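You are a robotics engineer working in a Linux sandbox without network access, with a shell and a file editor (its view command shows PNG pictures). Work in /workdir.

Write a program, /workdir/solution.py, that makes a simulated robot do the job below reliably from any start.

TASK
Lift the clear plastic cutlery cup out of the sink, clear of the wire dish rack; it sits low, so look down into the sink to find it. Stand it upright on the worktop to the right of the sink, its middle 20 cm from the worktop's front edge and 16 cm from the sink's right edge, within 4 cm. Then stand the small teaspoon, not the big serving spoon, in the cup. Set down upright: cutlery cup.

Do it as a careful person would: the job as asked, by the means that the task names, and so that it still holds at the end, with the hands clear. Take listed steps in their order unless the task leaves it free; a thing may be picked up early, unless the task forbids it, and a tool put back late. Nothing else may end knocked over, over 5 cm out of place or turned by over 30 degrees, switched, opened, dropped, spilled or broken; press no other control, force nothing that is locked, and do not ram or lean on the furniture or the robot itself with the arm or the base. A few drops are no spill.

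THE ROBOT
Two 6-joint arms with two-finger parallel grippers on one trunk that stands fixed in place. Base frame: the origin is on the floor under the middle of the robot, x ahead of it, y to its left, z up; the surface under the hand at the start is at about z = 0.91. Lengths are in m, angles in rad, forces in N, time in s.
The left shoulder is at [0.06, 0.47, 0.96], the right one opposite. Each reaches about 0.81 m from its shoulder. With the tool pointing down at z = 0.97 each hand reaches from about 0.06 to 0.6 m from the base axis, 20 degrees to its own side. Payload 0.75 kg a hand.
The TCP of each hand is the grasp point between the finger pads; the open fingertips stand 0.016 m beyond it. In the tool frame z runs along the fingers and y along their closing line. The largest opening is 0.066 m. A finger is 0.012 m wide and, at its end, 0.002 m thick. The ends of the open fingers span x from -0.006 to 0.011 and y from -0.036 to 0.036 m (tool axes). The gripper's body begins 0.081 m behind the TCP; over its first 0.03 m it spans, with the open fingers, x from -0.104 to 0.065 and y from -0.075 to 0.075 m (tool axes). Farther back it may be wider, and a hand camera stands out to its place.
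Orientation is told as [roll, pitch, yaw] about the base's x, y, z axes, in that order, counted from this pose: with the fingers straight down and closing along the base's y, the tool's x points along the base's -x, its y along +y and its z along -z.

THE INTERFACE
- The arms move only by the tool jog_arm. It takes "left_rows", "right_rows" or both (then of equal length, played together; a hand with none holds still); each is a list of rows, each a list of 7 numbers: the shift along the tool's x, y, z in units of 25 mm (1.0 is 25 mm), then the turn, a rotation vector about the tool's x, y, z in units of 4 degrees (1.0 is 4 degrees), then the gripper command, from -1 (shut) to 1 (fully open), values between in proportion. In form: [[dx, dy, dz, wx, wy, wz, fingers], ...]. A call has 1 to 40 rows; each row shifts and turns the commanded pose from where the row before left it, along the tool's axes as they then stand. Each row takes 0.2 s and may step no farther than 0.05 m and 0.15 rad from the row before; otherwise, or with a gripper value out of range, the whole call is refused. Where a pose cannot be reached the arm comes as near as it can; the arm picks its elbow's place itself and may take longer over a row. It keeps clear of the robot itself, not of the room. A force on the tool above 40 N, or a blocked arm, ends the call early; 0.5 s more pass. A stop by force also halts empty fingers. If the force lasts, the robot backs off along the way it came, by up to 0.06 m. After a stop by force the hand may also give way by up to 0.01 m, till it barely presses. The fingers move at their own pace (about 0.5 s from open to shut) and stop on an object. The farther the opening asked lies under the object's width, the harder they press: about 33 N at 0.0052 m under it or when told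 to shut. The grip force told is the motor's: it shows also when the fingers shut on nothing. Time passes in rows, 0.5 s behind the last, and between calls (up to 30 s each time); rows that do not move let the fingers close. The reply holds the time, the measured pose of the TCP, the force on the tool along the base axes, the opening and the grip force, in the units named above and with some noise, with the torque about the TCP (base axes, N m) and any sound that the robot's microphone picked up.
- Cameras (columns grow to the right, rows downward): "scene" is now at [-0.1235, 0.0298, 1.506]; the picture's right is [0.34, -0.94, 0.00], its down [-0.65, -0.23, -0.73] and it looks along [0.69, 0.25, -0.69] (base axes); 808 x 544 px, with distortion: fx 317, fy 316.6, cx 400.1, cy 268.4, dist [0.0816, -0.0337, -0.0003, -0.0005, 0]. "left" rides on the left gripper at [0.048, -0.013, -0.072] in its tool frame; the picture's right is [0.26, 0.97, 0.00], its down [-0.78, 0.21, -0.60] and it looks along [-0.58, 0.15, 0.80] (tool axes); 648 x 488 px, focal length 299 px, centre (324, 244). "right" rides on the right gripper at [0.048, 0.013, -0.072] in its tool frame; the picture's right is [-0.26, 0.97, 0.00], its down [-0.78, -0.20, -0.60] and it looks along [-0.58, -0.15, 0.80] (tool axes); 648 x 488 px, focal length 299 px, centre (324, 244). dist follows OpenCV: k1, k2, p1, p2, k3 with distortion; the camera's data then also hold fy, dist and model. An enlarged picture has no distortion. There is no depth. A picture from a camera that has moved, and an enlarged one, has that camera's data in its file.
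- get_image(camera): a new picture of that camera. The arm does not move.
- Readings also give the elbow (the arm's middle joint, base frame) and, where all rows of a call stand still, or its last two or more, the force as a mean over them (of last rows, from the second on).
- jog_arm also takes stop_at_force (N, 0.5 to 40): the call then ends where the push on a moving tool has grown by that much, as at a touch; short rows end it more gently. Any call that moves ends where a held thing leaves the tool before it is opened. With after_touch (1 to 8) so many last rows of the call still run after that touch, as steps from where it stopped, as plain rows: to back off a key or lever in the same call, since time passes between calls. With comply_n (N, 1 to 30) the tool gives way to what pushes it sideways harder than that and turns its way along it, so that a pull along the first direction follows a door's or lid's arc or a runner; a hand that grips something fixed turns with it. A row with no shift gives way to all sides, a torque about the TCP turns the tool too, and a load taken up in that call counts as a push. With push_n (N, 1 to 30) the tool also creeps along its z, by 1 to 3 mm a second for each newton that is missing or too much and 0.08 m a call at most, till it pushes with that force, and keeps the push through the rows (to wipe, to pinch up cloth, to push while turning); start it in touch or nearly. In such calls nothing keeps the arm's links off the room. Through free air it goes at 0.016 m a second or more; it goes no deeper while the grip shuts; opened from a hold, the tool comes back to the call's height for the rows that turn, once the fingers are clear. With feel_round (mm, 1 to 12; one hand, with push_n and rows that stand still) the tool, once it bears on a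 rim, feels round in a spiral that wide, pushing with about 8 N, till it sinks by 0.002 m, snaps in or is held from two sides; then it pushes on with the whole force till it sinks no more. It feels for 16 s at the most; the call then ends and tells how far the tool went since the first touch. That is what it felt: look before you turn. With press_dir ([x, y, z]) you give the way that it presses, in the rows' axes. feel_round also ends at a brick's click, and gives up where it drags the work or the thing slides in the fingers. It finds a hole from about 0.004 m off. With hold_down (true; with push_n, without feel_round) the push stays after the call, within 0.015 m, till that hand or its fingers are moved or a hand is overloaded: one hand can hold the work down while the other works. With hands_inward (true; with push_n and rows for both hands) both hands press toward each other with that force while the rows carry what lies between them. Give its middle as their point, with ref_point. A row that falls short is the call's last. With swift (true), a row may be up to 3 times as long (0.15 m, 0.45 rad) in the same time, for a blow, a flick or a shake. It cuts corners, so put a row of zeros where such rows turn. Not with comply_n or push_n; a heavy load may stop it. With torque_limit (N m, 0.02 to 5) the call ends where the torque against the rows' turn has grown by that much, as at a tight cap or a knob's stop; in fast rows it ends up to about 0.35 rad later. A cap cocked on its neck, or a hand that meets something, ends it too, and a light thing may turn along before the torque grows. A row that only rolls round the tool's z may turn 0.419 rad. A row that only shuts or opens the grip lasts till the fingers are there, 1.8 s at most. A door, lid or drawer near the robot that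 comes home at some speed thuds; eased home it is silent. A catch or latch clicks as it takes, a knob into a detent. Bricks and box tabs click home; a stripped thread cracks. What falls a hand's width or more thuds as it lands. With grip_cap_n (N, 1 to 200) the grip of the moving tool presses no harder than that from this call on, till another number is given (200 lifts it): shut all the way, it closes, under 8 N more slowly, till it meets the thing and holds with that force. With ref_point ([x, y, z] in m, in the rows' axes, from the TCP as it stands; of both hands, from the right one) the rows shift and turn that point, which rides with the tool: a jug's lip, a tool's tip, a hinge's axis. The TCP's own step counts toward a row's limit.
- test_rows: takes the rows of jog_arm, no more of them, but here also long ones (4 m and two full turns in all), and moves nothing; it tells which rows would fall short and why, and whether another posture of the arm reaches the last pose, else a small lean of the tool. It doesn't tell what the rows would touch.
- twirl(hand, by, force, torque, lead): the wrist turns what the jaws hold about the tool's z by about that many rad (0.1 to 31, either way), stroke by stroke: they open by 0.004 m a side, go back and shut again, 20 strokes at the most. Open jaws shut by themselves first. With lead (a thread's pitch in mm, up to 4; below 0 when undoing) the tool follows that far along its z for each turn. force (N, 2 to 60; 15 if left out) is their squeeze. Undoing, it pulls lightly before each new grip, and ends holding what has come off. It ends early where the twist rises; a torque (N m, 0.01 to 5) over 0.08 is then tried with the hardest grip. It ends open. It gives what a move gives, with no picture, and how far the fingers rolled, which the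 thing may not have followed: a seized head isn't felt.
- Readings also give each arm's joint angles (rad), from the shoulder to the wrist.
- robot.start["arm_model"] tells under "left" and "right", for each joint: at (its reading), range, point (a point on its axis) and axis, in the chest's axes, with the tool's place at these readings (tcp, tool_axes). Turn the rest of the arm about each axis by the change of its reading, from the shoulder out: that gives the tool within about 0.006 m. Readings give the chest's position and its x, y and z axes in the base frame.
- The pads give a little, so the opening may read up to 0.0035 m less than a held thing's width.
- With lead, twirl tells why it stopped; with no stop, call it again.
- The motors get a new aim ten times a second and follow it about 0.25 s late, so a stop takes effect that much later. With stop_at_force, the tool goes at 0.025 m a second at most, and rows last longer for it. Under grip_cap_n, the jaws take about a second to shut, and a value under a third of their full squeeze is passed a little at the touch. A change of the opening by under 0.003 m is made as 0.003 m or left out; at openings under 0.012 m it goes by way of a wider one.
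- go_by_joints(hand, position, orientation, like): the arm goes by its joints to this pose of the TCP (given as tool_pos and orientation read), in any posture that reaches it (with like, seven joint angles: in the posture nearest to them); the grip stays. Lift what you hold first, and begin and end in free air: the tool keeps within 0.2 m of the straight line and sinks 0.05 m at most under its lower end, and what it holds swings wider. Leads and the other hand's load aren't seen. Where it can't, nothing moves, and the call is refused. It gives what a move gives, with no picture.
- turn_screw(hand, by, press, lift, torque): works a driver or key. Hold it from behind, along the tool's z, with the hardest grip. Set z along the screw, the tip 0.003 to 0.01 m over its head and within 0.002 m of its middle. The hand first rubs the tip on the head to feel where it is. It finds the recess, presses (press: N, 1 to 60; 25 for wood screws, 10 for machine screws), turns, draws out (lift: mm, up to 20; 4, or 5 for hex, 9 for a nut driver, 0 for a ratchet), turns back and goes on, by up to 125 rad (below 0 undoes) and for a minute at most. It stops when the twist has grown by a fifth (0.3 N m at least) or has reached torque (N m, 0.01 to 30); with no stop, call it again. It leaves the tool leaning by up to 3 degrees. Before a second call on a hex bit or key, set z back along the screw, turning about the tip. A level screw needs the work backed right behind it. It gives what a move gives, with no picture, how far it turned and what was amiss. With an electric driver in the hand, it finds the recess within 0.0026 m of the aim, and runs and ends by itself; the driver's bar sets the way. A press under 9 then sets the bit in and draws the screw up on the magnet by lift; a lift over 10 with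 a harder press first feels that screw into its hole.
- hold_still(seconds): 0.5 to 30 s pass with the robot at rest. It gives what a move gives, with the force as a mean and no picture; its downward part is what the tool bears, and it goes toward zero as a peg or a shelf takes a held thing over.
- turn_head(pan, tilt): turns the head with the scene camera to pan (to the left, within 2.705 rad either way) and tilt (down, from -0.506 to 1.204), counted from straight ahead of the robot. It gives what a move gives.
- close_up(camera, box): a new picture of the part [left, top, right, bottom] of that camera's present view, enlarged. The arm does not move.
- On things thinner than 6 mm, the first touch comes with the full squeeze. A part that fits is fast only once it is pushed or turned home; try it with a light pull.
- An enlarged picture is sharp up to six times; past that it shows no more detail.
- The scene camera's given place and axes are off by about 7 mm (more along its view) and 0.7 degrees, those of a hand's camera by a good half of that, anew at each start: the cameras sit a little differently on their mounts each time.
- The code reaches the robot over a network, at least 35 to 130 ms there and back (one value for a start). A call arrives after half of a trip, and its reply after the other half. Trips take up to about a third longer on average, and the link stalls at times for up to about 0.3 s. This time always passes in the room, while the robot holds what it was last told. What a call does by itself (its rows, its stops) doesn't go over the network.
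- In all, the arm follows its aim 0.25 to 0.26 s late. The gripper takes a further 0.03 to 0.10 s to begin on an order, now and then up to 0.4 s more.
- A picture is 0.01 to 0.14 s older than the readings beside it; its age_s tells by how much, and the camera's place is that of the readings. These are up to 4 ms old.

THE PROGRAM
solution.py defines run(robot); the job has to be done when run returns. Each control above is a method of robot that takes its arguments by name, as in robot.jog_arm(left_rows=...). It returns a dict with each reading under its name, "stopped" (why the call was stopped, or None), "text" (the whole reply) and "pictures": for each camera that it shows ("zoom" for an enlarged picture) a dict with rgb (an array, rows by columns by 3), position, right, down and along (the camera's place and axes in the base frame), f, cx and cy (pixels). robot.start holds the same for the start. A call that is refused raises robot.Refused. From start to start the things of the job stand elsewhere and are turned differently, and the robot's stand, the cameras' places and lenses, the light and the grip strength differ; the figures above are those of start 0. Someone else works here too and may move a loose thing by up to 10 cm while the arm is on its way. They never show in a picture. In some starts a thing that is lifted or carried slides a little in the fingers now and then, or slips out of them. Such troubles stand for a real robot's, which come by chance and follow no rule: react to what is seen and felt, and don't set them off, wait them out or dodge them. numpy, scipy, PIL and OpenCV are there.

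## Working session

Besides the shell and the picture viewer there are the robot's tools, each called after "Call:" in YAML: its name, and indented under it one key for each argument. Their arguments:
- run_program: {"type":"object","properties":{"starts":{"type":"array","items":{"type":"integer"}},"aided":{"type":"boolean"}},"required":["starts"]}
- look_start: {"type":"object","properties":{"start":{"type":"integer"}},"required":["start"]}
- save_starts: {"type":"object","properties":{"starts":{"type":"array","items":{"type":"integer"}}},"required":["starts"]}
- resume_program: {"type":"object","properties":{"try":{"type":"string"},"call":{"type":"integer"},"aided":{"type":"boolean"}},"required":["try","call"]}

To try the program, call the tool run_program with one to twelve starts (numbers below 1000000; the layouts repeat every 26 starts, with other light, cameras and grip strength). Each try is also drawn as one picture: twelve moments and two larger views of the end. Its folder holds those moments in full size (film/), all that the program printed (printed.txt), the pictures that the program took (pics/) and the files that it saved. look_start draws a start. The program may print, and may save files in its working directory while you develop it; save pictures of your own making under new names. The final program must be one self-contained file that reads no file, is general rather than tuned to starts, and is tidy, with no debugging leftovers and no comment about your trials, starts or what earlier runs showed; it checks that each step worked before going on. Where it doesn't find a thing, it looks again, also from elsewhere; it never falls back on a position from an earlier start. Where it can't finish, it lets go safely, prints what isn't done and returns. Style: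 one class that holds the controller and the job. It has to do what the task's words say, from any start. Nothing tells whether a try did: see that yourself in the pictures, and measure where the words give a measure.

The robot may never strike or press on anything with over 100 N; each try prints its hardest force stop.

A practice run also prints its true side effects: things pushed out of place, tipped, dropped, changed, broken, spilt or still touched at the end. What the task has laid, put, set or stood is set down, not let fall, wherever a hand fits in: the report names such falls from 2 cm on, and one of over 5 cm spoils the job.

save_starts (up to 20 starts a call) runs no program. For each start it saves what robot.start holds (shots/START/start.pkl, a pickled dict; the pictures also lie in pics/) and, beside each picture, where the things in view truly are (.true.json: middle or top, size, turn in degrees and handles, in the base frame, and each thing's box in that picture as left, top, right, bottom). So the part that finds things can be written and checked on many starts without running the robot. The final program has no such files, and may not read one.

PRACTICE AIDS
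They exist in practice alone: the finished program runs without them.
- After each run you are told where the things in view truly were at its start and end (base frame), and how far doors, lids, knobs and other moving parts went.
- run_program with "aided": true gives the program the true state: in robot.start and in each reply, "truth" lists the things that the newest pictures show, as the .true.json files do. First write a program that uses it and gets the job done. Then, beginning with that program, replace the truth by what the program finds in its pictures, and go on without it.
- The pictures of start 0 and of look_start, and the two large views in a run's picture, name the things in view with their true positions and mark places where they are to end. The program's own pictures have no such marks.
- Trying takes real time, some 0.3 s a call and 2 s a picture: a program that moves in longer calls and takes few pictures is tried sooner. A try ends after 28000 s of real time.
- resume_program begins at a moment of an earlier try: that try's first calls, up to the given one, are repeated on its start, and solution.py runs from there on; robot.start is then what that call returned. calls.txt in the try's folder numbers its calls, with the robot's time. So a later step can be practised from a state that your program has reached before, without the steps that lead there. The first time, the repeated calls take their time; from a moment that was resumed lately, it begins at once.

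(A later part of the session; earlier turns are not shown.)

```bash
cd /workdir && sed -n 900,1438p solution.py
```

```text
    def best_transfer(picks, puts, targets, final, bonus=0.0):
        """The hand, grasp and target with the most ease at both ends."""
        ease = np.minimum(picks, puts)
        if ease.size == 0:
            return Record(final=final, ease=-1)
        h, t, g = np.unravel_index(np.where(ease > 0, ease + 0.1 * (picks + puts) + bonus, -9).argmax(), ease.shape)
        return Record(hand=HANDS[h], grasp=g, target=targets[t], final=final, ease=ease[h, t, g])

    @staticmethod
    def with_onward(rests, ends):
        """The eases at resting poses, each no more than that of going on from there to the end."""
        onward = np.minimum(rests, ends.max(1, keepdims=True)).max((0, 2))
        return np.minimum(rests, onward[:, None])

    def plan_cup(self, aside=False):
        """Straight to the goal if an arm can; else, or to get it `aside`, to a place from which one can."""
        grasps, depth = self.cup_grasps, TOP - origin(self.cup)[2]
        picks = self.eases(grasps, self.cup, shifted(self.cup, (depth + 0.035) * Z))
        if depth > 0.01:
            outward = np.radians(grasps.walls) + heading(axes(self.cup)[:, 0]) - heading(axes(self.sink)[:, 0])
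            picks = np.where(np.cos(outward) > 0.7, picks, -1)
        goals = upright(self.goal, 36)
        ends = self.eases(grasps, goals, shifted(goals, 0.04 * Z))
        direct = self.best_transfer(picks, ends, goals, True)
        if direct.ease > 0.45 and not aside:
            return direct
        points = self.spots((self.edge + 0.06, -0.4 if aside else -0.25), (0.1, 0.03))
        local = placed(inverted(self.sink), points)
        points = points[(local[:, :2].min(1) < -0.05) & (from_spoon(points, self.spoon) > (0.14 if aside else 0.075))]
        stops = upright(points, 12)
        rests = self.with_onward(self.eases(grasps, stops, shifted(stops, 0.04 * Z)), ends)
        local = placed(inverted(self.sink), origin(stops))
        footing = np.minimum(np.minimum(-local[:, :2].min(1), local[:, 0] - self.edge), 0.09)
        staged = self.best_transfer(picks, rests, stops, False, 5 * footing[:, None])
        return staged if aside or staged.ease > direct.ease + 0.15 else direct

    def plan_spoon(self, cup):
        """Into the cup if an arm can and the spoon leaves it room, else to a place from which one can."""
        grasps, goals, raised = self.spoon_grasps, standing_in(cup), shifted(self.spoon, 0.05 * Z)
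        ends = np.where(grasps.alongs < -0.03, self.eases(grasps, goals, entering(goals), cup), -1)
        side_on = np.abs(axes(goals)[:, :, 1] @ unit(origin(cup) - origin(self.overview.pose)))
        toward_wall = np.cos(4 * heading(axes(inverted(cup) @ goals)[..., 0]))
        bonus = 0.3 * side_on + 0.2 * toward_wall + axes(goals)[:, 2, 0]
        direct = self.best_transfer(self.eases(grasps, self.spoon, raised, cup), ends, goals, True, bonus[:, None])
        if cup is not self.cup and from_spoon(origin(cup), self.spoon) < 0.095:
            direct.ease = -1
        if direct.ease > 0.45:
            return direct
        points = self.spots((self.edge + 0.09, -0.5), (0.12, -0.2))
        cups = np.array([origin(T) for T in (cup, self.cup) if T is not None])
        stops = upright(points[norm(points[:, None] - cups).min(1) > 0.18], 12)
        rests = self.with_onward(self.eases(grasps, stops, shifted(stops, 0.05 * Z), cup), ends)
        picks, way = self.eases(grasps, self.spoon, raised, self.cup), norm(origin(stops) - origin(self.spoon))
        footing = np.minimum(placed(inverted(self.sink), origin(stops))[:, 0] - self.edge, 0.18)
        staged = self.best_transfer(picks, rests, stops, False, (2 * footing - 0.3 * way)[:, None])
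        return staged if staged.ease > direct.ease + 0.1 else direct

    # ------------------------------------------------------------ looking

    def picture(self, camera, box=None):
        """A new picture, or an enlarged part of one, with its camera's pose corrected."""
        if camera in HANDS:
            self.state = self.robot.hold_still(seconds=0.5)
        if box is None:
            picture = self.robot.get_image(camera=camera)["pictures"][camera]
        else:
            picture = self.robot.close_up(camera=camera, box=box)["pictures"]["zoom"]
        view = make_view(picture, camera, self.readings(camera) if camera in HANDS else None)
        view.pose = corrected(view, self.arms, self.errors)
        parts = {h: arm_outlines(self.arms[h], self.joints(h), self.state[h + "_opening"]) for h in HANDS}
        view.hidden = covered(view, parts[camera][:2] if camera in HANDS else parts["left"] + parts["right"])
        return view

    def zoom(self, points):
        """The scene camera's enlarged picture of some points."""
        pixels = project(self.overview, np.reshape(points, (-1, 3)))
        size = np.array(self.overview.rgb.shape[1::-1])
        half = size * np.clip((np.ptp(pixels, axis=0) / size).max(), 1 / 6, 1) / 2
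        middle = np.clip((pixels.min(0) + pixels.max(0)) / 2, half, size - half)
        return self.picture("scene", [int(k) for k in (*(middle - half), *(middle + half))])

    def zoom_on(self, *points):
        return self.zoom(np.array(points)[:, None] + 0.08 * np.array([X, -X, Y, -Y, Z, -Z]))

    def zoom_on_worktop(self):
        return self.zoom(placed(self.sink, np.array(list(itertools.product(*zip(*WORK_AREA), [0])))))

    def zoom_on_goal(self):
        return self.zoom_on(self.goal + 0.04 * Z, self.goal + 0.1 * Z)

    def survey(self):
        """Find the sink and the worktop's front edge with the scene camera."""
        for pan, tilt in ((0.0, 0.8), (0.3, 0.9), (-0.3, 0.7)):
            self.robot.turn_head(pan=pan, tilt=tilt)
            self.overview = self.picture("scene")
            self.sink = find_sink_corner(self.overview)
            if self.sink is None:
                continue
            away, left, _ = axes(self.sink).T
            edge = find_border(self.overview, origin(self.sink), left, away, (-0.5, 0.1), (-0.22, -0.03))
            if edge is not None:
                self.edge = (edge.point - origin(self.sink)) @ away
                return
        raise RuntimeError("the sink and the worktop's edge are not to be seen")

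    def in_sight(self, view, points):
        """Which points a view shows, past the arms and the cup."""
        cup = [] if self.cup is None else [around_cup(self.cup)]
        return unhidden(altered(view, hidden=view.hidden | covered(view, cup)), project(view, points))

    def worktop_only(self, view):
        """An undistorted view in which the sink and all beyond the front edge count as hidden."""
        pixels = np.stack(np.meshgrid(*map(np.arange, view.hidden.shape[::-1])), -1)
        rays = np.dstack([(pixels - view.centre) / view.f, np.ones(view.hidden.shape)]) @ axes(view.pose).T
        rays[..., 2] = np.minimum(rays[..., 2], -0.01)
        spots = placed(inverted(self.sink), on_plane(origin(view.pose), rays, TOP))
        off = (spots[..., 0] < self.edge + 0.005) | (spots[..., :2].min(-1) > -0.005)
        return altered(view, hidden=view.hidden | off)

    def map_things(self, view):
        """Map what else stands on the worktop; what the cup or an arm hides stays as it was."""
        grid = plane_grid(self.sink, *WORK_AREA, 0.002)
        u, v, _ = np.moveaxis(placed(inverted(self.sink), grid), -1, 0)
        things = find_things(view, grid) & (u > self.edge + 0.04) & (v < -0.02)
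        if self.things is not None:
            things = np.where(self.in_sight(view, grid), things, self.things < 0)
        things &= from_spoon(grid, self.spoon) > 0.03
        self.things = 0.002 * (ndimage.distance_transform_edt(~things) - ndimage.distance_transform_edt(things)
                               if things.any() else np.full(things.shape, 500))

    def calibrate(self):
        """Find the arms' joint offsets and the cameras' mounting errors from views of the worktop."""
        grid = plane_grid(self.sink, (self.edge + 0.02, -0.5), (0.33, 0.25), 0.001)
        u, v, _ = np.moveaxis(placed(inverted(self.sink), grid), -1, 0)
        open_top = (u < -0.015) | (v < -0.015)
        views = [self.zoom(placed(self.sink, np.array([[-0.14, -0.36, 0], [0.25, 0.04, 0], [-0.14, 0.04, 0]])))]
        for hand, across in (("right", -0.25), ("left", -0.12)):
            target = placed(self.sink, np.array([0.03, across, 0]))
            for swing, distance in ((-0.8, 0.27), (0.0, 0.21), (0.0, 0.31), (0.8, 0.25)):
                pose = self.viewpoint(hand, target, distance, swing, roam=0.06)
                if pose is not None and self.travel(hand, pose):
                    views.append(self.picture(hand))
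            self.park(hand)
        specks = [speckles(view, grid, open_top) for view in views]
        matches = {(i, j): match_speckles(specks[i], specks[j]) for j in range(len(views)) for i in range(j)}
        matches = {pair: rays for pair, rays in matches.items() if rays is not None}
        linked = {views[k].camera for pair in matches for k in pair}
        require(linked >= set(HANDS), "the hand cameras show too little of the worktop")
        self.errors = solve_errors(views, matches, self.arms)
        for view in (self.overview, *views):
            view.pose = corrected(view, self.arms, self.errors)
        return views

    def measure_goal(self, views):
        """Settle the sink's frame and the front edge from calibrated views, and with them the cup's place."""
        corner, (away, left, _) = origin(self.sink), axes(self.sink).T
        borders = [find_border(self.overview, corner, *lie) for lie in (
            (away, -left, (0.04, 0.34), (-0.04, 0.05)), (left, -away, (0.04, 0.34), (-0.04, 0.05)))]
        if None not in borders:
            side, front = borders
            R = turn(Z, heading(side.way + np.cross(front.way, Z)))
            self.sink = frame(R, side.point + R[:, 0] * ((front.point - side.point) @ R[:, 0]))
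        corner, (away, left, _) = origin(self.sink), axes(self.sink).T
        overhead = [view for view in views if (origin(view.pose) - corner) @ away > self.edge + 0.02]
        edges = [find_border(view, corner, left, away, (-0.5, 0.2), (self.edge - 0.02, self.edge + 0.06))
                 for view in overhead]
        edges = [(edge.point - corner) @ away for edge in edges if edge is not None]
        if edges:
            self.edge = np.median(edges)
        self.goal = placed(self.sink, np.array([self.edge + FROM_EDGE, -FROM_SINK, 0]))

    @staticmethod
    def match(views, shape, guesses, depth=0.001):
        """The best fit of a resting thing; `depth` is how unsure its height is."""
        return fit(views, shape, guesses, np.array([0.005, 0.005, depth, *np.radians([shape.rocks, 1, 3])]))

    def match_again(self, view, shape, pose, depth):
        """The best fit of a thing that is at `pose` or has been pushed a little way from there."""
        view = self.worktop_only(view) if shape is self.spoon_shape else view
        pushed = search(view, shape, pose, (-0.1, -0.1), (0.1, 0.1), keep=2, turns=range(-32, 33, 4))
        return self.match([view], shape, [pose, *pushed], depth)

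    def candidates(self, view, shape):
        """Likely poses of a thing that has its middle on the worktop."""
        guesses = search(view, shape, self.sink, (self.edge, -0.6), (0.28, 0.15), keep=5)
        return [guess for guess in guesses if origin(inverted(self.sink) @ guess)[:2].min() < -0.015]

    def closer(self, view, shape, found):
        """A promising fit in the scene camera's view, made again in an enlarged picture."""
        if view.camera != "scene" or found.support < 0.7 * shape.sure:
            return found
        return self.match([self.zoom_on(placed(found.pose, shape.middle))], shape,
                          [found.pose, found.pose @ frame(turn(Z, np.pi), 0)])

    def find_cup(self, view, last=None):
        """Where a view shows the cup on the worktop; a little less proof will do near its `last` place."""
        shape = self.cup_shape
        guesses = self.candidates(view, shape) + ([] if last is None else [last])
        if not guesses:
            return None
        found = self.closer(view, shape, self.match([view], shape, guesses))
        expected = last is not None and norm(origin(found.pose) - origin(last)) < 0.025
        return levelled(found.pose, TOP) if found.support > (0.8 if expected else 1) * shape.sure else None

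    def find_spoon(self, view):
        """Where a view shows the teaspoon lying on the worktop; crockery around a likeness counts against it."""
        shape, view = self.spoon_shape, self.worktop_only(view)
        fits = [self.match([view], shape, [guess]) for guess in self.candidates(view, shape)
                if self.from_things(origin(guess)) > 0]
        if not fits:
            return None

        def proof(result):
            return result.support - self.clutter(view, result.pose)

        found = self.closer(view, shape, max(fits, key=proof))
        return levelled(found.pose, TOP) if proof(found) > shape.sure else None

    def locate_spoon(self, view):
        """Look for the spoon in the scene camera's view, then in what has darkened there, then with the hands."""
        darkened = altered(view, rgb=np.minimum(changes(view, self.first_look).rgb, UNCHANGED))
        for picture in (view, darkened):
            spoon = self.find_spoon(picture)
            if spoon is not None:
                return spoon
        return self.look_over_worktop(self.find_spoon)

    def clutter(self, view, spoon):
        """The share of the worktop around a lying spoon that is not of one plain colour."""
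        grid = plane_grid(spoon, (-0.11, -0.045), (0.11, 0.046), 0.002)
        ring = (from_spoon(grid, spoon) > 0.022) & self.in_sight(view, grid)
        ring &= placed(inverted(self.sink), grid)[..., 0] > self.edge + 0.01
        colours = np.log(cv2.medianBlur(rectify(view, grid)[0].astype(np.uint8), 7)[ring] + 20.0)
        return (norm(colours - np.median(colours, 0)) > 0.25).mean() if ring.any() else 1.0

    def look_down(self, hand, target, distance):
        pose = self.viewpoint(hand, target, distance)
        return self.picture(hand) if pose is not None and self.travel(hand, pose) else None

    def look_over_worktop(self, find):
        """Search the worktop with the hand cameras."""
        for hand, place in (("right", (0.05, -0.2, 0)), ("right", (0.05, -0.42, 0)), ("left", (0.0, -0.03, 0))):
            view = self.look_down(hand, placed(self.sink, np.array(place)), 0.36)
            pose = None if view is None else find(view)
            self.park(hand)
            if pose is not None:
                return pose
        return None

    def look_into_sink(self):
        """Search the sink for the cup from above, at all depths."""
        for u, v in ((0.13, 0.13), (0.09, 0.09), (0.2, 0.2), (0.13, 0.33)):
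            view = self.look_down("left", placed(self.sink, np.array([u, v, -0.15])), 0.33)
            if view is None:
                continue
            guesses = [guess for depth in (0.3, 0.26, 0.22, 0.18) for guess in search(
                view, self.cup_shape, shifted(self.sink, -depth * Z), (0.04, 0.04), (u + 0.17, v + 0.17), keep=2)]
            found = self.match([view], self.cup_shape, guesses, depth=0.015)
            if found.support > 0.55:
                return levelled(found.pose, origin(found.pose)[2])
        self.park("left")
        return None

    def spoon_stands(self):
        """Whether the cup, compared with its picture when empty, now has the spoon standing in it.

        It takes more proof if the spoon left the fingers before its bowl was on the cup's floor.
        """
        view, poses = changes(self.zoom_on_goal(), self.empty_cup), leaning_in(self.cup, 6000)
        support, _ = edge_support([edge_maps(view, self.goal)], self.spoon_shape, poses, 2)
        found = fit([view], self.spoon_shape, poses[np.argsort(-support)[:4]],
                    np.array([0.002, 0.002, 0.002, *np.radians([15, 2, 2])]))
        return found.support > (0.3 if self.delivered else 0.8)

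    # ----------------------------------------------------------- handling

    def holding(self):
        return self.state[self.held.hand + "_opening"] > 0.0005

    def carried(self):
        return self.tool(self.held.hand) @ inverted(self.held.grasp)

    def settle(self, hand, reach):
        """Lower the tool step by step, by `reach` at most, until it falls behind because something stops it."""
        start, drops, least = self.tool(hand), np.arange(0, reach, 0.0015), 0
        path = inverse(self.arms[hand], shifted(start, -drops[:, None] * Z))
        for before, q, drop in zip(path, path[1:], drops[1:]):
            if np.isnan(q).any() or not self.jog(hand, self.rows_for(hand, self.lead[hand] + [before, q])):
                break
            self.aim[hand] = q
            lag = drop - (origin(start) - origin(self.tool(hand)))[2]
            least = min(least, lag)
            if lag - least > 0.004:
                break
        self.relax(hand)

    def hover(self, hand, shape, pose, grasp):
        """Bring the open hand over its grasp and see from there where the thing is now."""
        depth, lost = TOP - origin(pose)[2], "the %s is no longer where it was" % shape.name
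        for _ in range(3):
            above = backed(pose @ grasp, 0.075)
            if depth > 0.01 and origin(self.tool(hand))[2] > TOP:
                require(self.travel(hand, shifted(above, max(depth - 0.07, 0) * Z)), "no way over the sink")
            require((depth > 0.01 or self.travel(hand, above)) and self.move(hand, above, within=0.003),
                    "no way to the " + shape.name)
            found = self.match_again(self.picture(hand), shape, pose, 0.005 if depth > 0.01 else 0.001)
            require(found.quality > 0.75 * shape.sure and found.visible > 0.35, lost)
            found = levelled(found.pose, origin(found.pose)[2] if depth > 0.01 else TOP)
            shift, pose = norm(origin(found @ grasp) - origin(pose @ grasp)), found
            require(shift < 0.04, lost)
            if shift < 0.015:
                return pose
        raise RuntimeError(lost)

    def lift(self, hand, shape, pose, height):
        """Pinch the thing at `pose` and raise it that high over the worktop."""
        require(0.0005 < self.grip(hand, SHUT) < 0.012, "the fingers missed the " + shape.name)
        tool = self.tool(hand)
        self.held = Record(hand=hand, shape=shape, grasp=inverted(pose) @ tool, home=pose)
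        rise = TOP - origin(pose)[2] + height
        for up, step in ((0.03, 0.008), (rise, 0.02)):
            require(self.move(hand, shifted(tool, up * Z), step) and self.holding(),
                    "the %s did not come up" % shape.name)

    def carry(self, targets, raised, preference):
        """Take what is held over the target that suits the arm best, and return this target."""
        hand, tools, overs = self.held.hand, targets @ self.held.grasp, raised @ self.held.grasp
        ease = self.ease(hand, [tools, backed(tools, 0.07), overs], self.cup, touching=True)
        best = np.where(ease > 0, np.minimum(ease, 0.5) + preference, -9).argmax()
        require(ease[best] > 0 and self.travel(hand, overs[best], step=0.025) and self.holding(),
                "the %s did not get to its place" % self.held.shape.name)
        return targets[best]

    def carry_over(self, target, height):
        """Carry to that height over a place on the worktop, turned and drawn in as little as the arm needs."""
        angles = np.radians([0, -10, 10, -20, 20, -35, 35, -60, 60])
        inward = unit((self.arms[self.held.hand].shoulder - origin(target)) * [1, 1, 0])
        targets = target @ frame(turn(Z, angles), 0)
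        targets = np.concatenate([targets, shifted(targets, 0.01 * inward)])
        return self.carry(targets, shifted(targets, height * Z), -0.3 * np.r_[np.abs(angles), np.abs(angles) + 1])

    def release(self, hand, opening):
        """Part the fingers a little, draw them back and up, and only then open them wide."""
        self.grip(hand, max(opening, self.opening[hand]))
        self.held = None
        self.move(hand, backed(self.tool(hand), 0.075), step=0.015)
        low = TOP + 0.07 - origin(self.tool(hand))[2]
        if low > 0:
            self.move(hand, shifted(self.tool(hand), low * Z))
        self.grip(hand, OPEN)

    def set_down(self, target):
        """Lower what is held until it rests on the target, and leave it there."""
        hand, shape, tool = self.held.hand, self.held.shape, target @ self.held.grasp
        require(self.move(hand, shifted(tool, 0.022 * Z), step=0.015) and self.holding()
                and self.move(hand, shifted(tool, 0.009 * Z), step=0.005), "the %s did not come down" % shape.name)
        self.settle(hand, 0.032 if shape is self.cup_shape else 0.011)
        if shape is self.cup_shape:
            self.cup = target
        self.release(hand, shape.ajar)

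    def check_held_cup(self):
        """See whether the cup has slid or swung in the fingers."""
        hand, cup = self.held.hand, self.carried()
        found = fit([self.picture(hand), self.zoom_on(placed(cup, self.cup_shape.middle))], self.cup_shape,
                    [shifted(cup, -slide * Z) for slide in (0, 0.012, 0.024)],
                    np.array([0.004, 0.0012, 0.005, *np.radians([0.7, 3, 0.7])]), self.held.grasp)
        if found.quality > 0.33 and found.visible > 0.25:
            self.held.grasp = inverted(found.pose) @ self.tool(hand)

    def check_held_spoon(self):
        """See that the cup is still there, and whether the spoon has slid or swung in the fingers."""
        spoon, tool = self.carried(), self.tool(self.held.hand)
        view = self.zoom_on(origin(spoon), origin(self.cup) + 0.08 * Z)
        cup = self.match([view], self.cup_shape, [self.cup])
        require(cup.visible < 0.3 or (cup.quality > 0.3 and norm(origin(cup.pose) - origin(self.cup)) < 0.012),
                "the cutlery cup is no longer where it was")
        if unhidden(view, project(view, placed(spoon, self.spoon_shape.points))).mean() < 0.6:
            return
        pinch = frame(np.eye(3), placed(self.held.grasp, FINGERTIP - 0.004 * Z))
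        swings = frame(turn(Y, np.radians([-10, 0, 10, 20, 30])), 0)
        rolls = [0] if self.state[self.held.hand + "_opening"] > 0.004 else [0, 90, -90]
        found = max((fit([view], self.spoon_shape, spoon @ pinch @ swings @ roll @ inverted(pinch),
                         np.array([0.004, 0.0007, 0.002, *np.radians([2, 4, 0.3])]), pinch @ inverted(roll))
                     for roll in frame(turn(X, np.radians(rolls)), 0)), key=lambda result: result.support)
        if found.quality > 0.7 and found.visible > 0.5:
            R = from_rotvec(np.cross(axes(spoon)[:, 0], axes(found.pose)[:, 0])) @ axes(spoon)
            self.held.grasp = inverted(frame(R, placed(found.pose, SPOON_TIP) - R @ SPOON_TIP)) @ tool

    def move_cup(self, plan):
        require(plan.ease > 0, "no arm can take the cutlery cup to its place")
        self.park("right" if plan.hand == "left" else "left")
        hand, shape, grasp = plan.hand, self.cup_shape, self.cup_grasps.poses[plan.grasp]
        self.cup_grasps.costs[plan.grasp] += 0.3
        cup = self.hover(hand, shape, self.cup, grasp)
        self.grip(hand, shape.ajar)
        require(self.move(hand, cup @ grasp, step=0.012, within=0.002), "the fingers did not get over the cup's wall")
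        self.cup = None
        self.lift(hand, shape, cup, 0.035)
        self.check_held_cup()
        target = self.carry_over(plan.target, 0.035)
        self.check_held_cup()
        self.set_down(self.carry_over(target, 0.03))
        self.cup_grasps.costs[plan.grasp] -= 0.3

    def move_spoon(self, plan):
        hand, shape, grasp = plan.hand, self.spoon_shape, self.spoon_grasps.poses[plan.grasp]
        self.spoon_grasps.costs[plan.grasp] += 0.3
        spoon = self.hover(hand, shape, self.spoon, grasp)
        self.grip(hand, shape.ajar)
        require(self.move(hand, shifted(spoon @ grasp, 0.018 * Z), within=0.0015)
                and self.move(hand, shifted(spoon @ grasp, 0.006 * Z), step=0.005),
                "the fingers did not get down to the teaspoon")
        self.settle(hand, 0.015)
        self.spoon = None
        self.lift(hand, shape, spoon, 0.05)
        if plan.final:
            self.stand_spoon(plan.target)
        else:
            self.set_down(self.carry_over(plan.target, 0.045))
        self.spoon_grasps.costs[plan.grasp] -= 0.3

    def stand_spoon(self, planned):
        """Lower the held spoon into the cup until its bowl is on the floor, and let it lean on the rim."""
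        hand, targets = self.held.hand, standing_in(self.cup)
        preference = -0.3 * norm(to_rotvec(transposed(axes(planned)) @ axes(targets)))
        self.carry(targets, entering(targets), preference)
        self.check_held_spoon()
        tool = self.carry(targets, entering(targets), preference) @ self.held.grasp
        require(self.move(hand, shifted(tool, 0.012 * Z), step=0.012) and self.move(hand, tool, step=0.003),
                "the teaspoon did not go into the cup")
        self.delivered = self.holding()
        self.relax(hand)
        self.release(hand, self.spoon_shape.ajar)

    def put_back(self):
        """Return what is held to where it was taken from."""
        home, hand = self.held.home, self.held.hand
        if norm((origin(self.carried()) - origin(home))[:2]) > 0.02:
            self.travel(hand, shifted(home @ self.held.grasp, (TOP + 0.04 - origin(home)[2]) * Z), step=0.025)
        require(norm((origin(self.carried()) - origin(home))[:2]) < 0.02, "no way back")
        self.set_down(home)

    def let_go(self):
        """After a mishap, put back what is still held, or else lower it where it is, and take the hand away."""
        for _ in range(3):
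            with suppress(*self.troubles):
                if self.held and self.holding():
                    self.put_back()
        for hand in HANDS:
            with suppress(*self.troubles):
                if self.held and self.held.hand == hand and self.holding():
                    self.settle(hand, 0.3)
                if self.opening[hand] < OPEN or origin(self.tool(hand))[2] < TOP + 0.05:
                    self.release(hand, self.spoon_shape.ajar)

    # ------------------------------------------------------------ the job

    def prepare(self):
        for hand in HANDS:
            self.move(hand, self.parking(hand), step=0.04)
        self.survey()
        self.map_things(self.zoom_on_worktop())
        self.measure_goal(self.calibrate())

    def cup_in_place(self, within=0.02):
        return self.cup is not None and norm(origin(self.cup) - self.goal) < within

    def next_step(self):
        """With both arms out of the way, see how things stand and do what is due; True when nothing is."""
        require(all([self.park(hand) for hand in HANDS]), "an arm can't get out of the way")
        view = self.zoom_on_worktop()
        self.first_look = self.first_look or view
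        last = self.cup if self.cup is not None and origin(self.cup)[2] > TOP - 0.01 else None
        self.cup = self.find_cup(view, last)
        if self.cup is None and last is not None:
            self.cup = self.look_over_worktop(self.find_cup)
        if self.empty_cup is not None and self.cup_in_place(0.027):
            if self.spoon_stands():
                return True
            self.delivered = False
        if not self.delivered:
            self.spoon = self.locate_spoon(view)
        self.map_things(view)
        if self.cup_in_place():
            self.spoon_step()
        else:
            self.cup_step()
        return False

    def cup_step(self):
        """Bring the cup toward its place, once the spoon lies where it can be taken afterwards."""
        plan = None if self.spoon is None else self.plan_spoon(frame(np.eye(3), self.goal))
        if plan is not None and plan.ease > 0 and not plan.final:
            self.move_spoon(plan)
            return
        if self.cup is None:
            self.cup = self.look_into_sink()
        if self.cup is None:
            self.cup = self.look_over_worktop(self.find_cup)
        require(self.cup is not None, "the cutlery cup is not to be seen")
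        if not self.cup_in_place():
            self.move_cup(self.plan_cup())

    def spoon_step(self):
        """Bring the spoon toward the cup; if the cup is in the way of every grasp, set it aside first."""
        require(self.spoon is not None, "the teaspoon is not to be seen")
        plan = self.plan_spoon(self.cup)
        if plan.ease > 0:
            if plan.final:
                self.empty_cup = self.zoom_on_goal()
            self.move_spoon(plan)
        else:
            require(self.cup_asides < 2 and from_spoon(origin(self.cup), self.spoon) < 0.2,
                    "no arm can take the teaspoon")
            self.cup_asides += 1
            self.move_cup(self.plan_cup(aside=True))

    def run(self):
        setbacks = 0
        for _ in range(20):
            try:
                if self.goal is None:
                    self.prepare()
                if self.next_step():
                    print("Done: the cutlery cup stands in its place with the teaspoon in it.")
                    return
            except self.troubles as trouble:
                print("Setback:", trouble)
                self.let_go()
                setbacks += 1
                if setbacks == 8:
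                    break
        print("Not done:", "standing the teaspoon in the cup." if self.cup_in_place()
              else "placing the cutlery cup and standing the teaspoon in it.")


def run(robot):
    CutleryJob(robot).run()
```

Call:
run_program:
  starts: [338,339,340,341,342,343,344,345,346,347,348,349]

```text
start 338: the program ran to its end; ended at 273 s after 182 calls; force stops 0; side effects: none; picture: runs/020_start338/film.png
truly, at the start (base frame, m): cutlery cup middle [0.468, 0.162, 0.709], turned -95.0 degrees; teaspoon middle [0.361, -0.143, 0.917], turned -171.0 degrees; dishwasher power button middle [0.292, -0.205, 0.771], slid to -0.0 (shut 0.0, open 0.002); dishwasher program dial middle [0.283, -0.265, 0.777], turned to 0.0 degrees (shut 0.0, open 240.0); green mug middle [0.601, -0.246, 0.955], turned -120.0 degrees
truly, at the end (base frame, m): cutlery cup middle [0.459, -0.09, 0.964], turned -38.0 degrees; right worktop top [0.58, -0.63, 0.91], turned -90.0 degrees; teaspoon middle [0.459, -0.062, 0.977], turned -135.0 degrees; dishwasher start button middle [0.292, -0.545, 0.771], slid to -0.0 (shut 0.0, open 0.002); side plate middle [0.65, -0.65, 0.92], turned -90.0 degrees; cream bowl middle [0.64, -0.41, 0.932], turned -90.0 degrees
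truly, parts that move: dishwasher power button slides from 0 (shut) to 2 (open) mm: -0 at the start, -0 to -0 on the way, -0 at the end; dishwasher program dial turns from 0 (shut) to 240 (open) degrees: 0 at the start, 0 to 0 on the way, 0 at the end; dishwasher start button slides from 0 (shut) to 2 (open) mm: -0 at the start, -0 to -0 on the way, -0 at the end; disposer button slides from 0 (shut) to 5 (open) mm: -0 at the start, -0 to -0 on the way, -0 at the end; tap lever turns from 0 (shut) to 30 (open) degrees: -0 at the start, -0 to -0 on the way, -0 at the end; right sink cupboard door turns from 0 (shut) to 108 (open) degrees: 0 at the start, 0 to 0 on the way, 0 at the end
Done: the cutlery cup stands in its place with the teaspoon in it.

start 339: the program ran to its end; ended at 790 s after 383 calls; force stops 1, the hardest at 41 N; side effects: cutlery cup tipped; picture: runs/020_start339/film.png
truly, at the start (base frame, m): cutlery cup middle [0.468, 0.162, 0.709], turned -95.0 degrees; right worktop top [0.58, -0.63, 0.91], turned -90.0 degrees; teaspoon middle [0.547, -0.088, 0.917], turned 108.0 degrees; dishwasher power button middle [0.292, -0.205, 0.771], slid to -0.0 (shut 0.0, open 0.002); dishwasher program dial middle [0.283, -0.265, 0.777], turned to 0.0 degrees (shut 0.0, open 240.0); green mug middle [0.601, -0.246, 0.955], turned -120.0 degrees
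truly, at the end (base frame, m): cutlery cup middle [0.43, -0.027, 0.952], turned -61.0 degrees; right worktop top [0.58, -0.63, 0.91], turned -90.0 degrees; teaspoon middle [0.471, -0.265, 0.917], turned 92.0 degrees; cutlery cup top [0.409, 0.017, 0.94], turned -49.0 degrees; dishwasher start button middle [0.292, -0.545, 0.771], slid to -0.0 (shut 0.0, open 0.002); side plate middle [0.65, -0.65, 0.92], turned -90.0 degrees; cream bowl middle [0.64, -0.41, 0.932], turned -90.0 degrees
truly, parts that move: dishwasher power button slides from 0 (shut) to 2 (open) mm: -0 at the start, -0 to -0 on the way, -0 at the end; dishwasher program dial turns from 0 (shut) to 240 (open) degrees: 0 at the start, 0 to 0 on the way, 0 at the end; dishwasher start button slides from 0 (shut) to 2 (open) mm: -0 at the start, -0 to -0 on the way, -0 at the end; disposer button slides from 0 (shut) to 5 (open) mm: -0 at the start, -0 to -0 on the way, -0 at the end; tap lever turns from 0 (shut) to 30 (open) degrees: -0 at the start, -0 to -0 on the way, -0 at the end; temperature collar turns from 0 (shut) to 90 (open) degrees: -0 at the start, -0 to -0 on the way, -0 at the end; right sink cupboard door turns from 0 (shut) to 108 (open) degrees: 0 at the start, 0 to 0 on the way, 0 at the end; tap spout turns from 0 (shut) to 60 (open) degrees: 0 at the start, 0 to 0 on the way, 0 at the end
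Setback: no way to the teaspoon
Setback: the teaspoon is no longer where it was
Setback: the cutlery cup is not to be seen
Setback: the cutlery cup is not to be seen
Setback: the cutlery cup is not to be seen
Setback: the cutlery cup is not to be seen
Setback: the cutlery cup is not to be seen
Setback: the cutlery cup is not to be seen
Not done: placing the cutlery cup and standing the teaspoon in it.

start 340: the program ran to its end; ended at 322 s after 208 calls; force stops 0; side effects: none; picture: runs/020_start340/film.png
truly, at the start (base frame, m): cutlery cup middle [0.518, 0.112, 0.709], turned -95.0 degrees; right worktop top [0.63, -0.68, 0.91], turned -90.0 degrees; teaspoon middle [0.558, -0.156, 0.917], turned -29.0 degrees; dishwasher power button middle [0.342, -0.255, 0.771], slid to -0.0 (shut 0.0, open 0.002); dishwasher program dial middle [0.333, -0.315, 0.777], turned to 0.0 degrees (shut 0.0, open 240.0); green mug middle [0.651, -0.296, 0.955], turned -120.0 degrees
truly, at the end (base frame, m): cutlery cup middle [0.504, -0.12, 0.964], turned 140.0 degrees; right worktop top [0.63, -0.68, 0.91], turned -90.0 degrees; teaspoon middle [0.534, -0.126, 0.968], turned -179.0 degrees; cutlery cup top [0.508, -0.127, 0.914], turned 145.0 degrees; dishwasher start button middle [0.342, -0.595, 0.771], slid to -0.0 (shut 0.0, open 0.002)
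truly, parts that move: dishwasher power button slides from 0 (shut) to 2 (open) mm: -0 at the start, -0 to -0 on the way, -0 at the end; dishwasher program dial turns from 0 (shut) to 240 (open) degrees: 0 at the start, 0 to 0 on the way, 0 at the end; dishwasher start button slides from 0 (shut) to 2 (open) mm: -0 at the start, -0 to -0 on the way, -0 at the end; disposer button slides from 0 (shut) to 5 (open) mm: -0 at the start, -0 to -0 on the way, -0 at the end; tap lever turns from 0 (shut) to 30 (open) degrees: -0 at the start, -0 to -0 on the way, -0 at the end; right sink cupboard door turns from 0 (shut) to 108 (open) degrees: 0 at the start, 0 to 0 on the way, 0 at the end
Setback: the fingers missed the teaspoon
Done: the cutlery cup stands in its place with the teaspoon in it.

start 341: the program ran to its end; ended at 214 s after 151 calls; force stops 0; side effects: none; picture: runs/020_start341/film.png
truly, at the start (base frame, m): cutlery cup middle [0.468, 0.362, 0.709], turned -95.0 degrees; right worktop top [0.58, -0.43, 0.91], turned -90.0 degrees; teaspoon middle [0.316, 0.057, 0.917], turned 109.0 degrees; dishwasher start button middle [0.292, -0.345, 0.771], slid to -0.0 (shut 0.0, open 0.002); serving spoon middle [0.37, -0.758, 0.916], turned -90.0 degrees; side plate middle [0.65, -0.45, 0.92], turned -90.0 degrees
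truly, at the end (base frame, m): cutlery cup middle [0.45, 0.102, 0.964], turned -81.0 degrees; right worktop top [0.58, -0.43, 0.91], turned -90.0 degrees; teaspoon middle [0.455, 0.094, 0.977], turned 104.0 degrees; cutlery cup top [0.451, 0.11, 0.914], turned -77.0 degrees; serving spoon middle [0.37, -0.758, 0.916], turned -90.0 degrees; dishwasher start button middle [0.292, -0.345, 0.771], slid to -0.0 (shut 0.0, open 0.002); side plate middle [0.65, -0.45, 0.92], turned -90.0 degrees
truly, parts that move: dishwasher start button slides from 0 (shut) to 2 (open) mm: -0 at the start, -0 to -0 on the way, -0 at the end; dishwasher program dial turns from 0 (shut) to 240 (open) degrees: 0 at the start, 0 to 0 on the way, 0 at the end; dishwasher power button slides from 0 (shut) to 2 (open) mm: -0 at the start, -0 to -0 on the way, -0 at the end; disposer button slides from 0 (shut) to 5 (open) mm: -0 at the start, -0 to -0 on the way, -0 at the end; tap lever turns from 0 (shut) to 30 (open) degrees: -0 at the start, -0 to -0 on the way, -0 at the end; temperature collar turns from 0 (shut) to 90 (open) degrees: -0 at the start, -0 to -0 on the way, -0 at the end; tap spout turns from 0 (shut) to 60 (open) degrees: 0 at the start, 0 to 0 on the way, 0 at the end; right sink cupboard door turns from 0 (shut) to 108 (open) degrees: 0 at the start, 0 to 0 on the way, 0 at the end
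Done: the cutlery cup stands in its place with the teaspoon in it.

start 342: the program ran to its end; ended at 398 s after 278 calls; force stops 0; side effects: none; picture: runs/020_start342/film.png
truly, at the start (base frame, m): cutlery cup middle [0.468, 0.162, 0.709], turned -95.0 degrees; teaspoon middle [0.381, -0.114, 0.917], turned -146.0 degrees; cutlery cup top [0.471, 0.169, 0.66], turned -90.0 degrees; dishwasher power button middle [0.292, -0.205, 0.771], slid to -0.0 (shut 0.0, open 0.002); dishwasher program dial middle [0.283, -0.265, 0.777], turned to 0.0 degrees (shut 0.0, open 240.0); green mug middle [0.601, -0.246, 0.955], turned -120.0 degrees
truly, at the end (base frame, m): cutlery cup middle [0.459, -0.092, 0.964], turned -39.0 degrees; right worktop top [0.58, -0.63, 0.91], turned -90.0 degrees; teaspoon middle [0.459, -0.06, 0.978], turned -109.0 degrees; cutlery cup top [0.455, -0.085, 0.914], turned -35.0 degrees; dishwasher start button middle [0.292, -0.545, 0.771], slid to -0.0 (shut 0.0, open 0.002); side plate middle [0.65, -0.65, 0.92], turned -90.0 degrees; cream bowl middle [0.64, -0.41, 0.932], turned -90.0 degrees
truly, parts that move: dishwasher power button slides from 0 (shut) to 2 (open) mm: -0 at the start, -0 to -0 on the way, -0 at the end; dishwasher program dial turns from 0 (shut) to 240 (open) degrees: 0 at the start, 0 to 0 on the way, 0 at the end; dishwasher start button slides from 0 (shut) to 2 (open) mm: -0 at the start, -0 to -0 on the way, -0 at the end; disposer button slides from 0 (shut) to 5 (open) mm: -0 at the start, -0 to -0 on the way, -0 at the end; tap lever turns from 0 (shut) to 30 (open) degrees: -0 at the start, -0 to -0 on the way, -0 at the end; temperature collar turns from 0 (shut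) to 90 (open) degrees: -0 at the start, -0 to -0 on the way, -0 at the end; right sink cupboard door turns from 0 (shut) to 108 (open) degrees: 0 at the start, 0 to 0 on the way, 0 at the end
Setback: the teaspoon did not come up
Setback: the teaspoon did not come up
Setback: the teaspoon did not come up
Setback: the fingers missed the teaspoon
Done: the cutlery cup stands in its place with the teaspoon in it.

start 343: the program ran to its end; ended at 219 s after 149 calls; force stops 0; side effects: none; picture: runs/020_start343/film.png
truly, at the start (base frame, m): cutlery cup middle [0.468, 0.262, 0.709], turned -95.0 degrees; right worktop top [0.58, -0.53, 0.91], turned -90.0 degrees; teaspoon middle [0.334, -0.06, 0.917], turned -38.0 degrees; cutlery cup top [0.471, 0.269, 0.66], turned -90.0 degrees; dishwasher start button middle [0.292, -0.445, 0.771], slid to -0.0 (shut 0.0, open 0.002); side plate middle [0.65, -0.55, 0.92], turned -90.0 degrees; cream bowl middle [0.64, -0.31, 0.932], turned -90.0 degrees
truly, at the end (base frame, m): cutlery cup middle [0.458, 0.01, 0.964], turned -9.0 degrees; right worktop top [0.58, -0.53, 0.91], turned -90.0 degrees; teaspoon middle [0.438, -0.005, 0.975], turned 83.0 degrees; cutlery cup top [0.451, 0.013, 0.914], turned -5.0 degrees; dishwasher start button middle [0.292, -0.445, 0.771], slid to -0.0 (shut 0.0, open 0.002); serving spoon middle [0.37, -0.858, 0.916], turned -90.0 degrees; side plate middle [0.65, -0.55, 0.92], turned -90.0 degrees
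truly, parts that move: dishwasher start button slides from 0 (shut) to 2 (open) mm: -0 at the start, -0 to -0 on the way, -0 at the end; dishwasher program dial turns from 0 (shut) to 240 (open) degrees: 0 at the start, 0 to 0 on the way, 0 at the end; dishwasher power button slides from 0 (shut) to 2 (open) mm: -0 at the start, -0 to -0 on the way, -0 at the end; disposer button slides from 0 (shut) to 5 (open) mm: -0 at the start, -0 to -0 on the way, -0 at the end; tap lever turns from 0 (shut) to 30 (open) degrees: -0 at the start, -0 to -0 on the way, -0 at the end; right sink cupboard door turns from 0 (shut) to 108 (open) degrees: 0 at the start, 0 to 0 on the way, 0 at the end
Done: the cutlery cup stands in its place with the teaspoon in it.

start 344: the program ran to its end; ended at 344 s after 244 calls; force stops 0; side effects: none; picture: runs/020_start344/film.png
truly, at the start (base frame, m): cutlery cup middle [0.468, 0.062, 0.709], turned -95.0 degrees; right worktop top [0.58, -0.73, 0.91], turned -90.0 degrees; teaspoon middle [0.447, -0.249, 0.917], turned 154.0 degrees; dishwasher power button middle [0.292, -0.305, 0.771], slid to -0.0 (shut 0.0, open 0.002); dishwasher program dial middle [0.283, -0.365, 0.777], turned to 0.0 degrees (shut 0.0, open 240.0); green mug middle [0.601, -0.346, 0.955], turned -120.0 degrees
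truly, at the end (base frame, m): cutlery cup middle [0.458, -0.171, 0.964], turned 89.0 degrees; right worktop top [0.58, -0.73, 0.91], turned -90.0 degrees; teaspoon middle [0.453, -0.16, 0.978], turned -97.0 degrees; cutlery cup top [0.456, -0.179, 0.914], turned 94.0 degrees; dishwasher start button middle [0.292, -0.645, 0.771], slid to -0.0 (shut 0.0, open 0.002); cream bowl middle [0.64, -0.51, 0.932], turned -90.0 degrees; dishwasher program dial middle [0.283, -0.365, 0.777], turned to 0.0 degrees (shut 0.0, open 240.0); green mug middle [0.601, -0.346, 0.955], turned -120.0 degrees
truly, parts that move: dishwasher power button slides from 0 (shut) to 2 (open) mm: -0 at the start, -0 to -0 on the way, -0 at the end; dishwasher program dial turns from 0 (shut) to 240 (open) degrees: 0 at the start, 0 to 0 on the way, 0 at the end; dishwasher start button slides from 0 (shut) to 2 (open) mm: -0 at the start, -0 to -0 on the way, -0 at the end; disposer button slides from 0 (shut) to 5 (open) mm: -0 at the start, -0 to -0 on the way, -0 at the end; right sink cupboard door turns from 0 (shut) to 108 (open) degrees: 0 at the start, 0 to 0 on the way, 0 at the end; tap lever turns from 0 (shut) to 30 (open) degrees: -0 at the start, -0 to -0 on the way, -0 at the end
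Setback: the fingers missed the teaspoon
Setback: the fingers missed the teaspoon
Done: the cutlery cup stands in its place with the teaspoon in it.

start 345: the program ran to its end; ended at 262 s after 187 calls; force stops 0; side effects: none; picture: runs/020_start345/film.png
truly, at the start (base frame, m): cutlery cup middle [0.568, 0.262, 0.709], turned -95.0 degrees; teaspoon middle [0.527, -0.232, 0.917], turned -122.0 degrees; dishwasher program dial middle [0.383, -0.165, 0.777], turned to 0.0 degrees (shut 0.0, open 240.0); dishwasher power button middle [0.392, -0.105, 0.771], slid to -0.0 (shut 0.0, open 0.002)
truly, at the end (base frame, m): cutlery cup middle [0.55, 0.001, 0.964], turned -20.0 degrees; right worktop top [0.68, -0.53, 0.91], turned -90.0 degrees; teaspoon middle [0.546, 0.03, 0.978], turned -111.0 degrees; dishwasher start button middle [0.392, -0.445, 0.771], slid to -0.0 (shut 0.0, open 0.002); serving spoon middle [0.47, -0.858, 0.916], turned -90.0 degrees
truly, parts that move: dishwasher program dial turns from 0 (shut) to 240 (open) degrees: 0 at the start, 0 to 0 on the way, 0 at the end; dishwasher power button slides from 0 (shut) to 2 (open) mm: -0 at the start, -0 to -0 on the way, -0 at the end; dishwasher start button slides from 0 (shut) to 2 (open) mm: -0 at the start, -0 to -0 on the way, -0 at the end; disposer button slides from 0 (shut) to 5 (open) mm: -0 at the start, -0 to -0 on the way, -0 at the end; tap lever turns from 0 (shut) to 30 (open) degrees: -0 at the start, -0 to -0 on the way, -0 at the end; right sink cupboard door turns from 0 (shut) to 108 (open) degrees: 0 at the start, 0 to 0 on the way, 0 at the end
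Done: the cutlery cup stands in its place with the teaspoon in it.

start 346: the program ran to its end; ended at 223 s after 153 calls; force stops 0; side effects: none; picture: runs/020_start346/film.png
truly, at the start (base frame, m): cutlery cup middle [0.468, 0.162, 0.709], turned -95.0 degrees; teaspoon middle [0.345, -0.297, 0.917], turned 69.0 degrees; dishwasher power button middle [0.292, -0.205, 0.771], slid to -0.0 (shut 0.0, open 0.002); dishwasher program dial middle [0.283, -0.265, 0.777], turned to 0.0 degrees (shut 0.0, open 240.0); green mug middle [0.601, -0.246, 0.955], turned -120.0 degrees
truly, at the end (base frame, m): cutlery cup middle [0.453, -0.099, 0.964], turned -40.0 degrees; right worktop top [0.58, -0.63, 0.91], turned -90.0 degrees; teaspoon middle [0.441, -0.054, 0.977], turned -84.0 degrees; cutlery cup top [0.449, -0.092, 0.914], turned -35.0 degrees; dishwasher start button middle [0.292, -0.545, 0.771], slid to -0.0 (shut 0.0, open 0.002); side plate middle [0.65, -0.65, 0.92], turned -90.0 degrees; cream bowl middle [0.64, -0.41, 0.932], turned -90.0 degrees
truly, parts that move: dishwasher power button slides from 0 (shut) to 2 (open) mm: -0 at the start, -0 to -0 on the way, -0 at the end; dishwasher program dial turns from 0 (shut) to 240 (open) degrees: 0 at the start, 0 to 0 on the way, 0 at the end; dishwasher start button slides from 0 (shut) to 2 (open) mm: -0 at the start, -0 to -0 on the way, -0 at the end; disposer button slides from 0 (shut) to 5 (open) mm: -0 at the start, -0 to -0 on the way, -0 at the end; tap lever turns from 0 (shut) to 30 (open) degrees: -0 at the start, -0 to -0 on the way, -0 at the end; right sink cupboard door turns from 0 (shut) to 108 (open) degrees: 0 at the start, 0 to 0 on the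 way, 0 at the end
Done: the cutlery cup stands in its place with the teaspoon in it.

start 347: the program ran to its end; ended at 214 s after 144 calls; force stops 0; side effects: none; picture: runs/020_start347/film.png
truly, at the start (base frame, m): cutlery cup middle [0.518, 0.312, 0.709], turned -95.0 degrees; right worktop top [0.63, -0.48, 0.91], turned -90.0 degrees; teaspoon middle [0.468, -0.115, 0.917], turned -68.0 degrees; cutlery cup top [0.521, 0.319, 0.66], turned -90.0 degrees; dishwasher program dial middle [0.333, -0.115, 0.777], turned to 0.0 degrees (shut 0.0, open 240.0); dishwasher power button middle [0.342, -0.055, 0.771], slid to -0.0 (shut 0.0, open 0.002); green mug middle [0.651, -0.096, 0.955], turned -120.0 degrees; dish brush middle [0.596, 0.373, 0.722], turned -89.0 degrees
truly, at the end (base frame, m): cutlery cup middle [0.51, 0.055, 0.964], turned -12.0 degrees; right worktop top [0.63, -0.48, 0.91], turned -90.0 degrees; teaspoon middle [0.496, 0.036, 0.977], turned 101.0 degrees; cutlery cup top [0.503, 0.059, 0.914], turned -7.0 degrees; serving spoon middle [0.42, -0.808, 0.916], turned -90.0 degrees; dishwasher start button middle [0.342, -0.395, 0.771], slid to -0.0 (shut 0.0, open 0.002)
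truly, parts that move: dishwasher program dial turns from 0 (shut) to 240 (open) degrees: 0 at the start, 0 to 0 on the way, 0 at the end; dishwasher power button slides from 0 (shut) to 2 (open) mm: -0 at the start, -0 to -0 on the way, -0 at the end; dishwasher start button slides from 0 (shut) to 2 (open) mm: -0 at the start, -0 to -0 on the way, -0 at the end; disposer button slides from 0 (shut) to 5 (open) mm: -0 at the start, -0 to -0 on the way, -0 at the end; tap lever turns from 0 (shut) to 30 (open) degrees: -0 at the start, -0 to -0 on the way, -0 at the end; temperature collar turns from 0 (shut) to 90 (open) degrees: -0 at the start, -0 to -0 on the way, -0 at the end; right sink cupboard door turns from 0 (shut) to 108 (open) degrees: 0 at the start, 0 to 0 on the way, 0 at the end
Done: the cutlery cup stands in its place with the teaspoon in it.

start 348: the program ran to its end; ended at 298 s after 206 calls; force stops 0; side effects: none; picture: runs/020_start348/film.png
truly, at the start (base frame, m): cutlery cup middle [0.568, 0.362, 0.709], turned -95.0 degrees; right worktop top [0.68, -0.43, 0.91], turned -90.0 degrees; teaspoon middle [0.512, -0.11, 0.917], turned 15.0 degrees; dishwasher start button middle [0.392, -0.345, 0.771], slid to -0.0 (shut 0.0, open 0.002); serving spoon middle [0.47, -0.758, 0.916], turned -90.0 degrees
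truly, at the end (base frame, m): cutlery cup middle [0.556, 0.104, 0.964], turned -30.0 degrees; right worktop top [0.68, -0.43, 0.91], turned -90.0 degrees; teaspoon middle [0.572, 0.099, 0.979], turned 146.0 degrees; cutlery cup top [0.551, 0.109, 0.914], turned -25.0 degrees; serving spoon middle [0.47, -0.758, 0.916], turned -90.0 degrees
truly, parts that move: dishwasher start button slides from 0 (shut) to 2 (open) mm: -0 at the start, -0 to -0 on the way, -0 at the end; dishwasher program dial turns from 0 (shut) to 240 (open) degrees: 0 at the start, 0 to 0 on the way, 0 at the end; dishwasher power button slides from 0 (shut) to 2 (open) mm: -0 at the start, -0 to -0 on the way, -0 at the end; disposer button slides from 0 (shut) to 5 (open) mm: -0 at the start, -0 to -0 on the way, -0 at the end; tap lever turns from 0 (shut) to 30 (open) degrees: -0 at the start, -0 to -0 on the way, -0 at the end; right sink cupboard door turns from 0 (shut) to 108 (open) degrees: 0 at the start, 0 to 0 on the way, 0 at the end
Setback: the fingers missed the teaspoon
Done: the cutlery cup stands in its place with the teaspoon in it.

start 349: the program ran to its end; ended at 210 s after 148 calls; force stops 0; side effects: none; picture: runs/020_start349/film.png
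truly, at the start (base frame, m): cutlery cup middle [0.468, 0.262, 0.709], turned -95.0 degrees; right worktop top [0.58, -0.53, 0.91], turned -90.0 degrees; teaspoon middle [0.417, -0.237, 0.917], turned -6.0 degrees; cutlery cup top [0.471, 0.269, 0.66], turned -90.0 degrees; dishwasher power button middle [0.292, -0.105, 0.771], slid to -0.0 (shut 0.0, open 0.002); dishwasher program dial middle [0.283, -0.165, 0.777], turned to 0.0 degrees (shut 0.0, open 240.0); green mug middle [0.601, -0.146, 0.955], turned -120.0 degrees
truly, at the end (base frame, m): cutlery cup middle [0.462, 0.008, 0.964], turned -20.0 degrees; right worktop top [0.58, -0.53, 0.91], turned -90.0 degrees; teaspoon middle [0.459, 0.036, 0.978], turned -113.0 degrees; cutlery cup top [0.455, 0.013, 0.914], turned -16.0 degrees; dishwasher start button middle [0.292, -0.445, 0.771], slid to -0.0 (shut 0.0, open 0.002); serving spoon middle [0.37, -0.858, 0.916], turned -90.0 degrees; side plate middle [0.65, -0.55, 0.92], turned -90.0 degrees
truly, parts that move: dishwasher power button slides from 0 (shut) to 2 (open) mm: -0 at the start, -0 to -0 on the way, -0 at the end; dishwasher program dial turns from 0 (shut) to 240 (open) degrees: 0 at the start, 0 to 0 on the way, 0 at the end; dishwasher start button slides from 0 (shut) to 2 (open) mm: -0 at the start, -0 to -0 on the way, -0 at the end; disposer button slides from 0 (shut) to 5 (open) mm: -0 at the start, -0 to -0 on the way, -0 at the end; tap lever turns from 0 (shut) to 30 (open) degrees: -0 at the start, -0 to -0 on the way, -0 at the end; temperature collar turns from 0 (shut) to 90 (open) degrees: -0 at the start, -0 to -0 on the way, -0 at the end; right sink cupboard door turns from 0 (shut) to 108 (open) degrees: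 0 at the start, 0 to 0 on the way, 0 at the end
Done: the cutlery cup stands in its place with the teaspoon in it.
```

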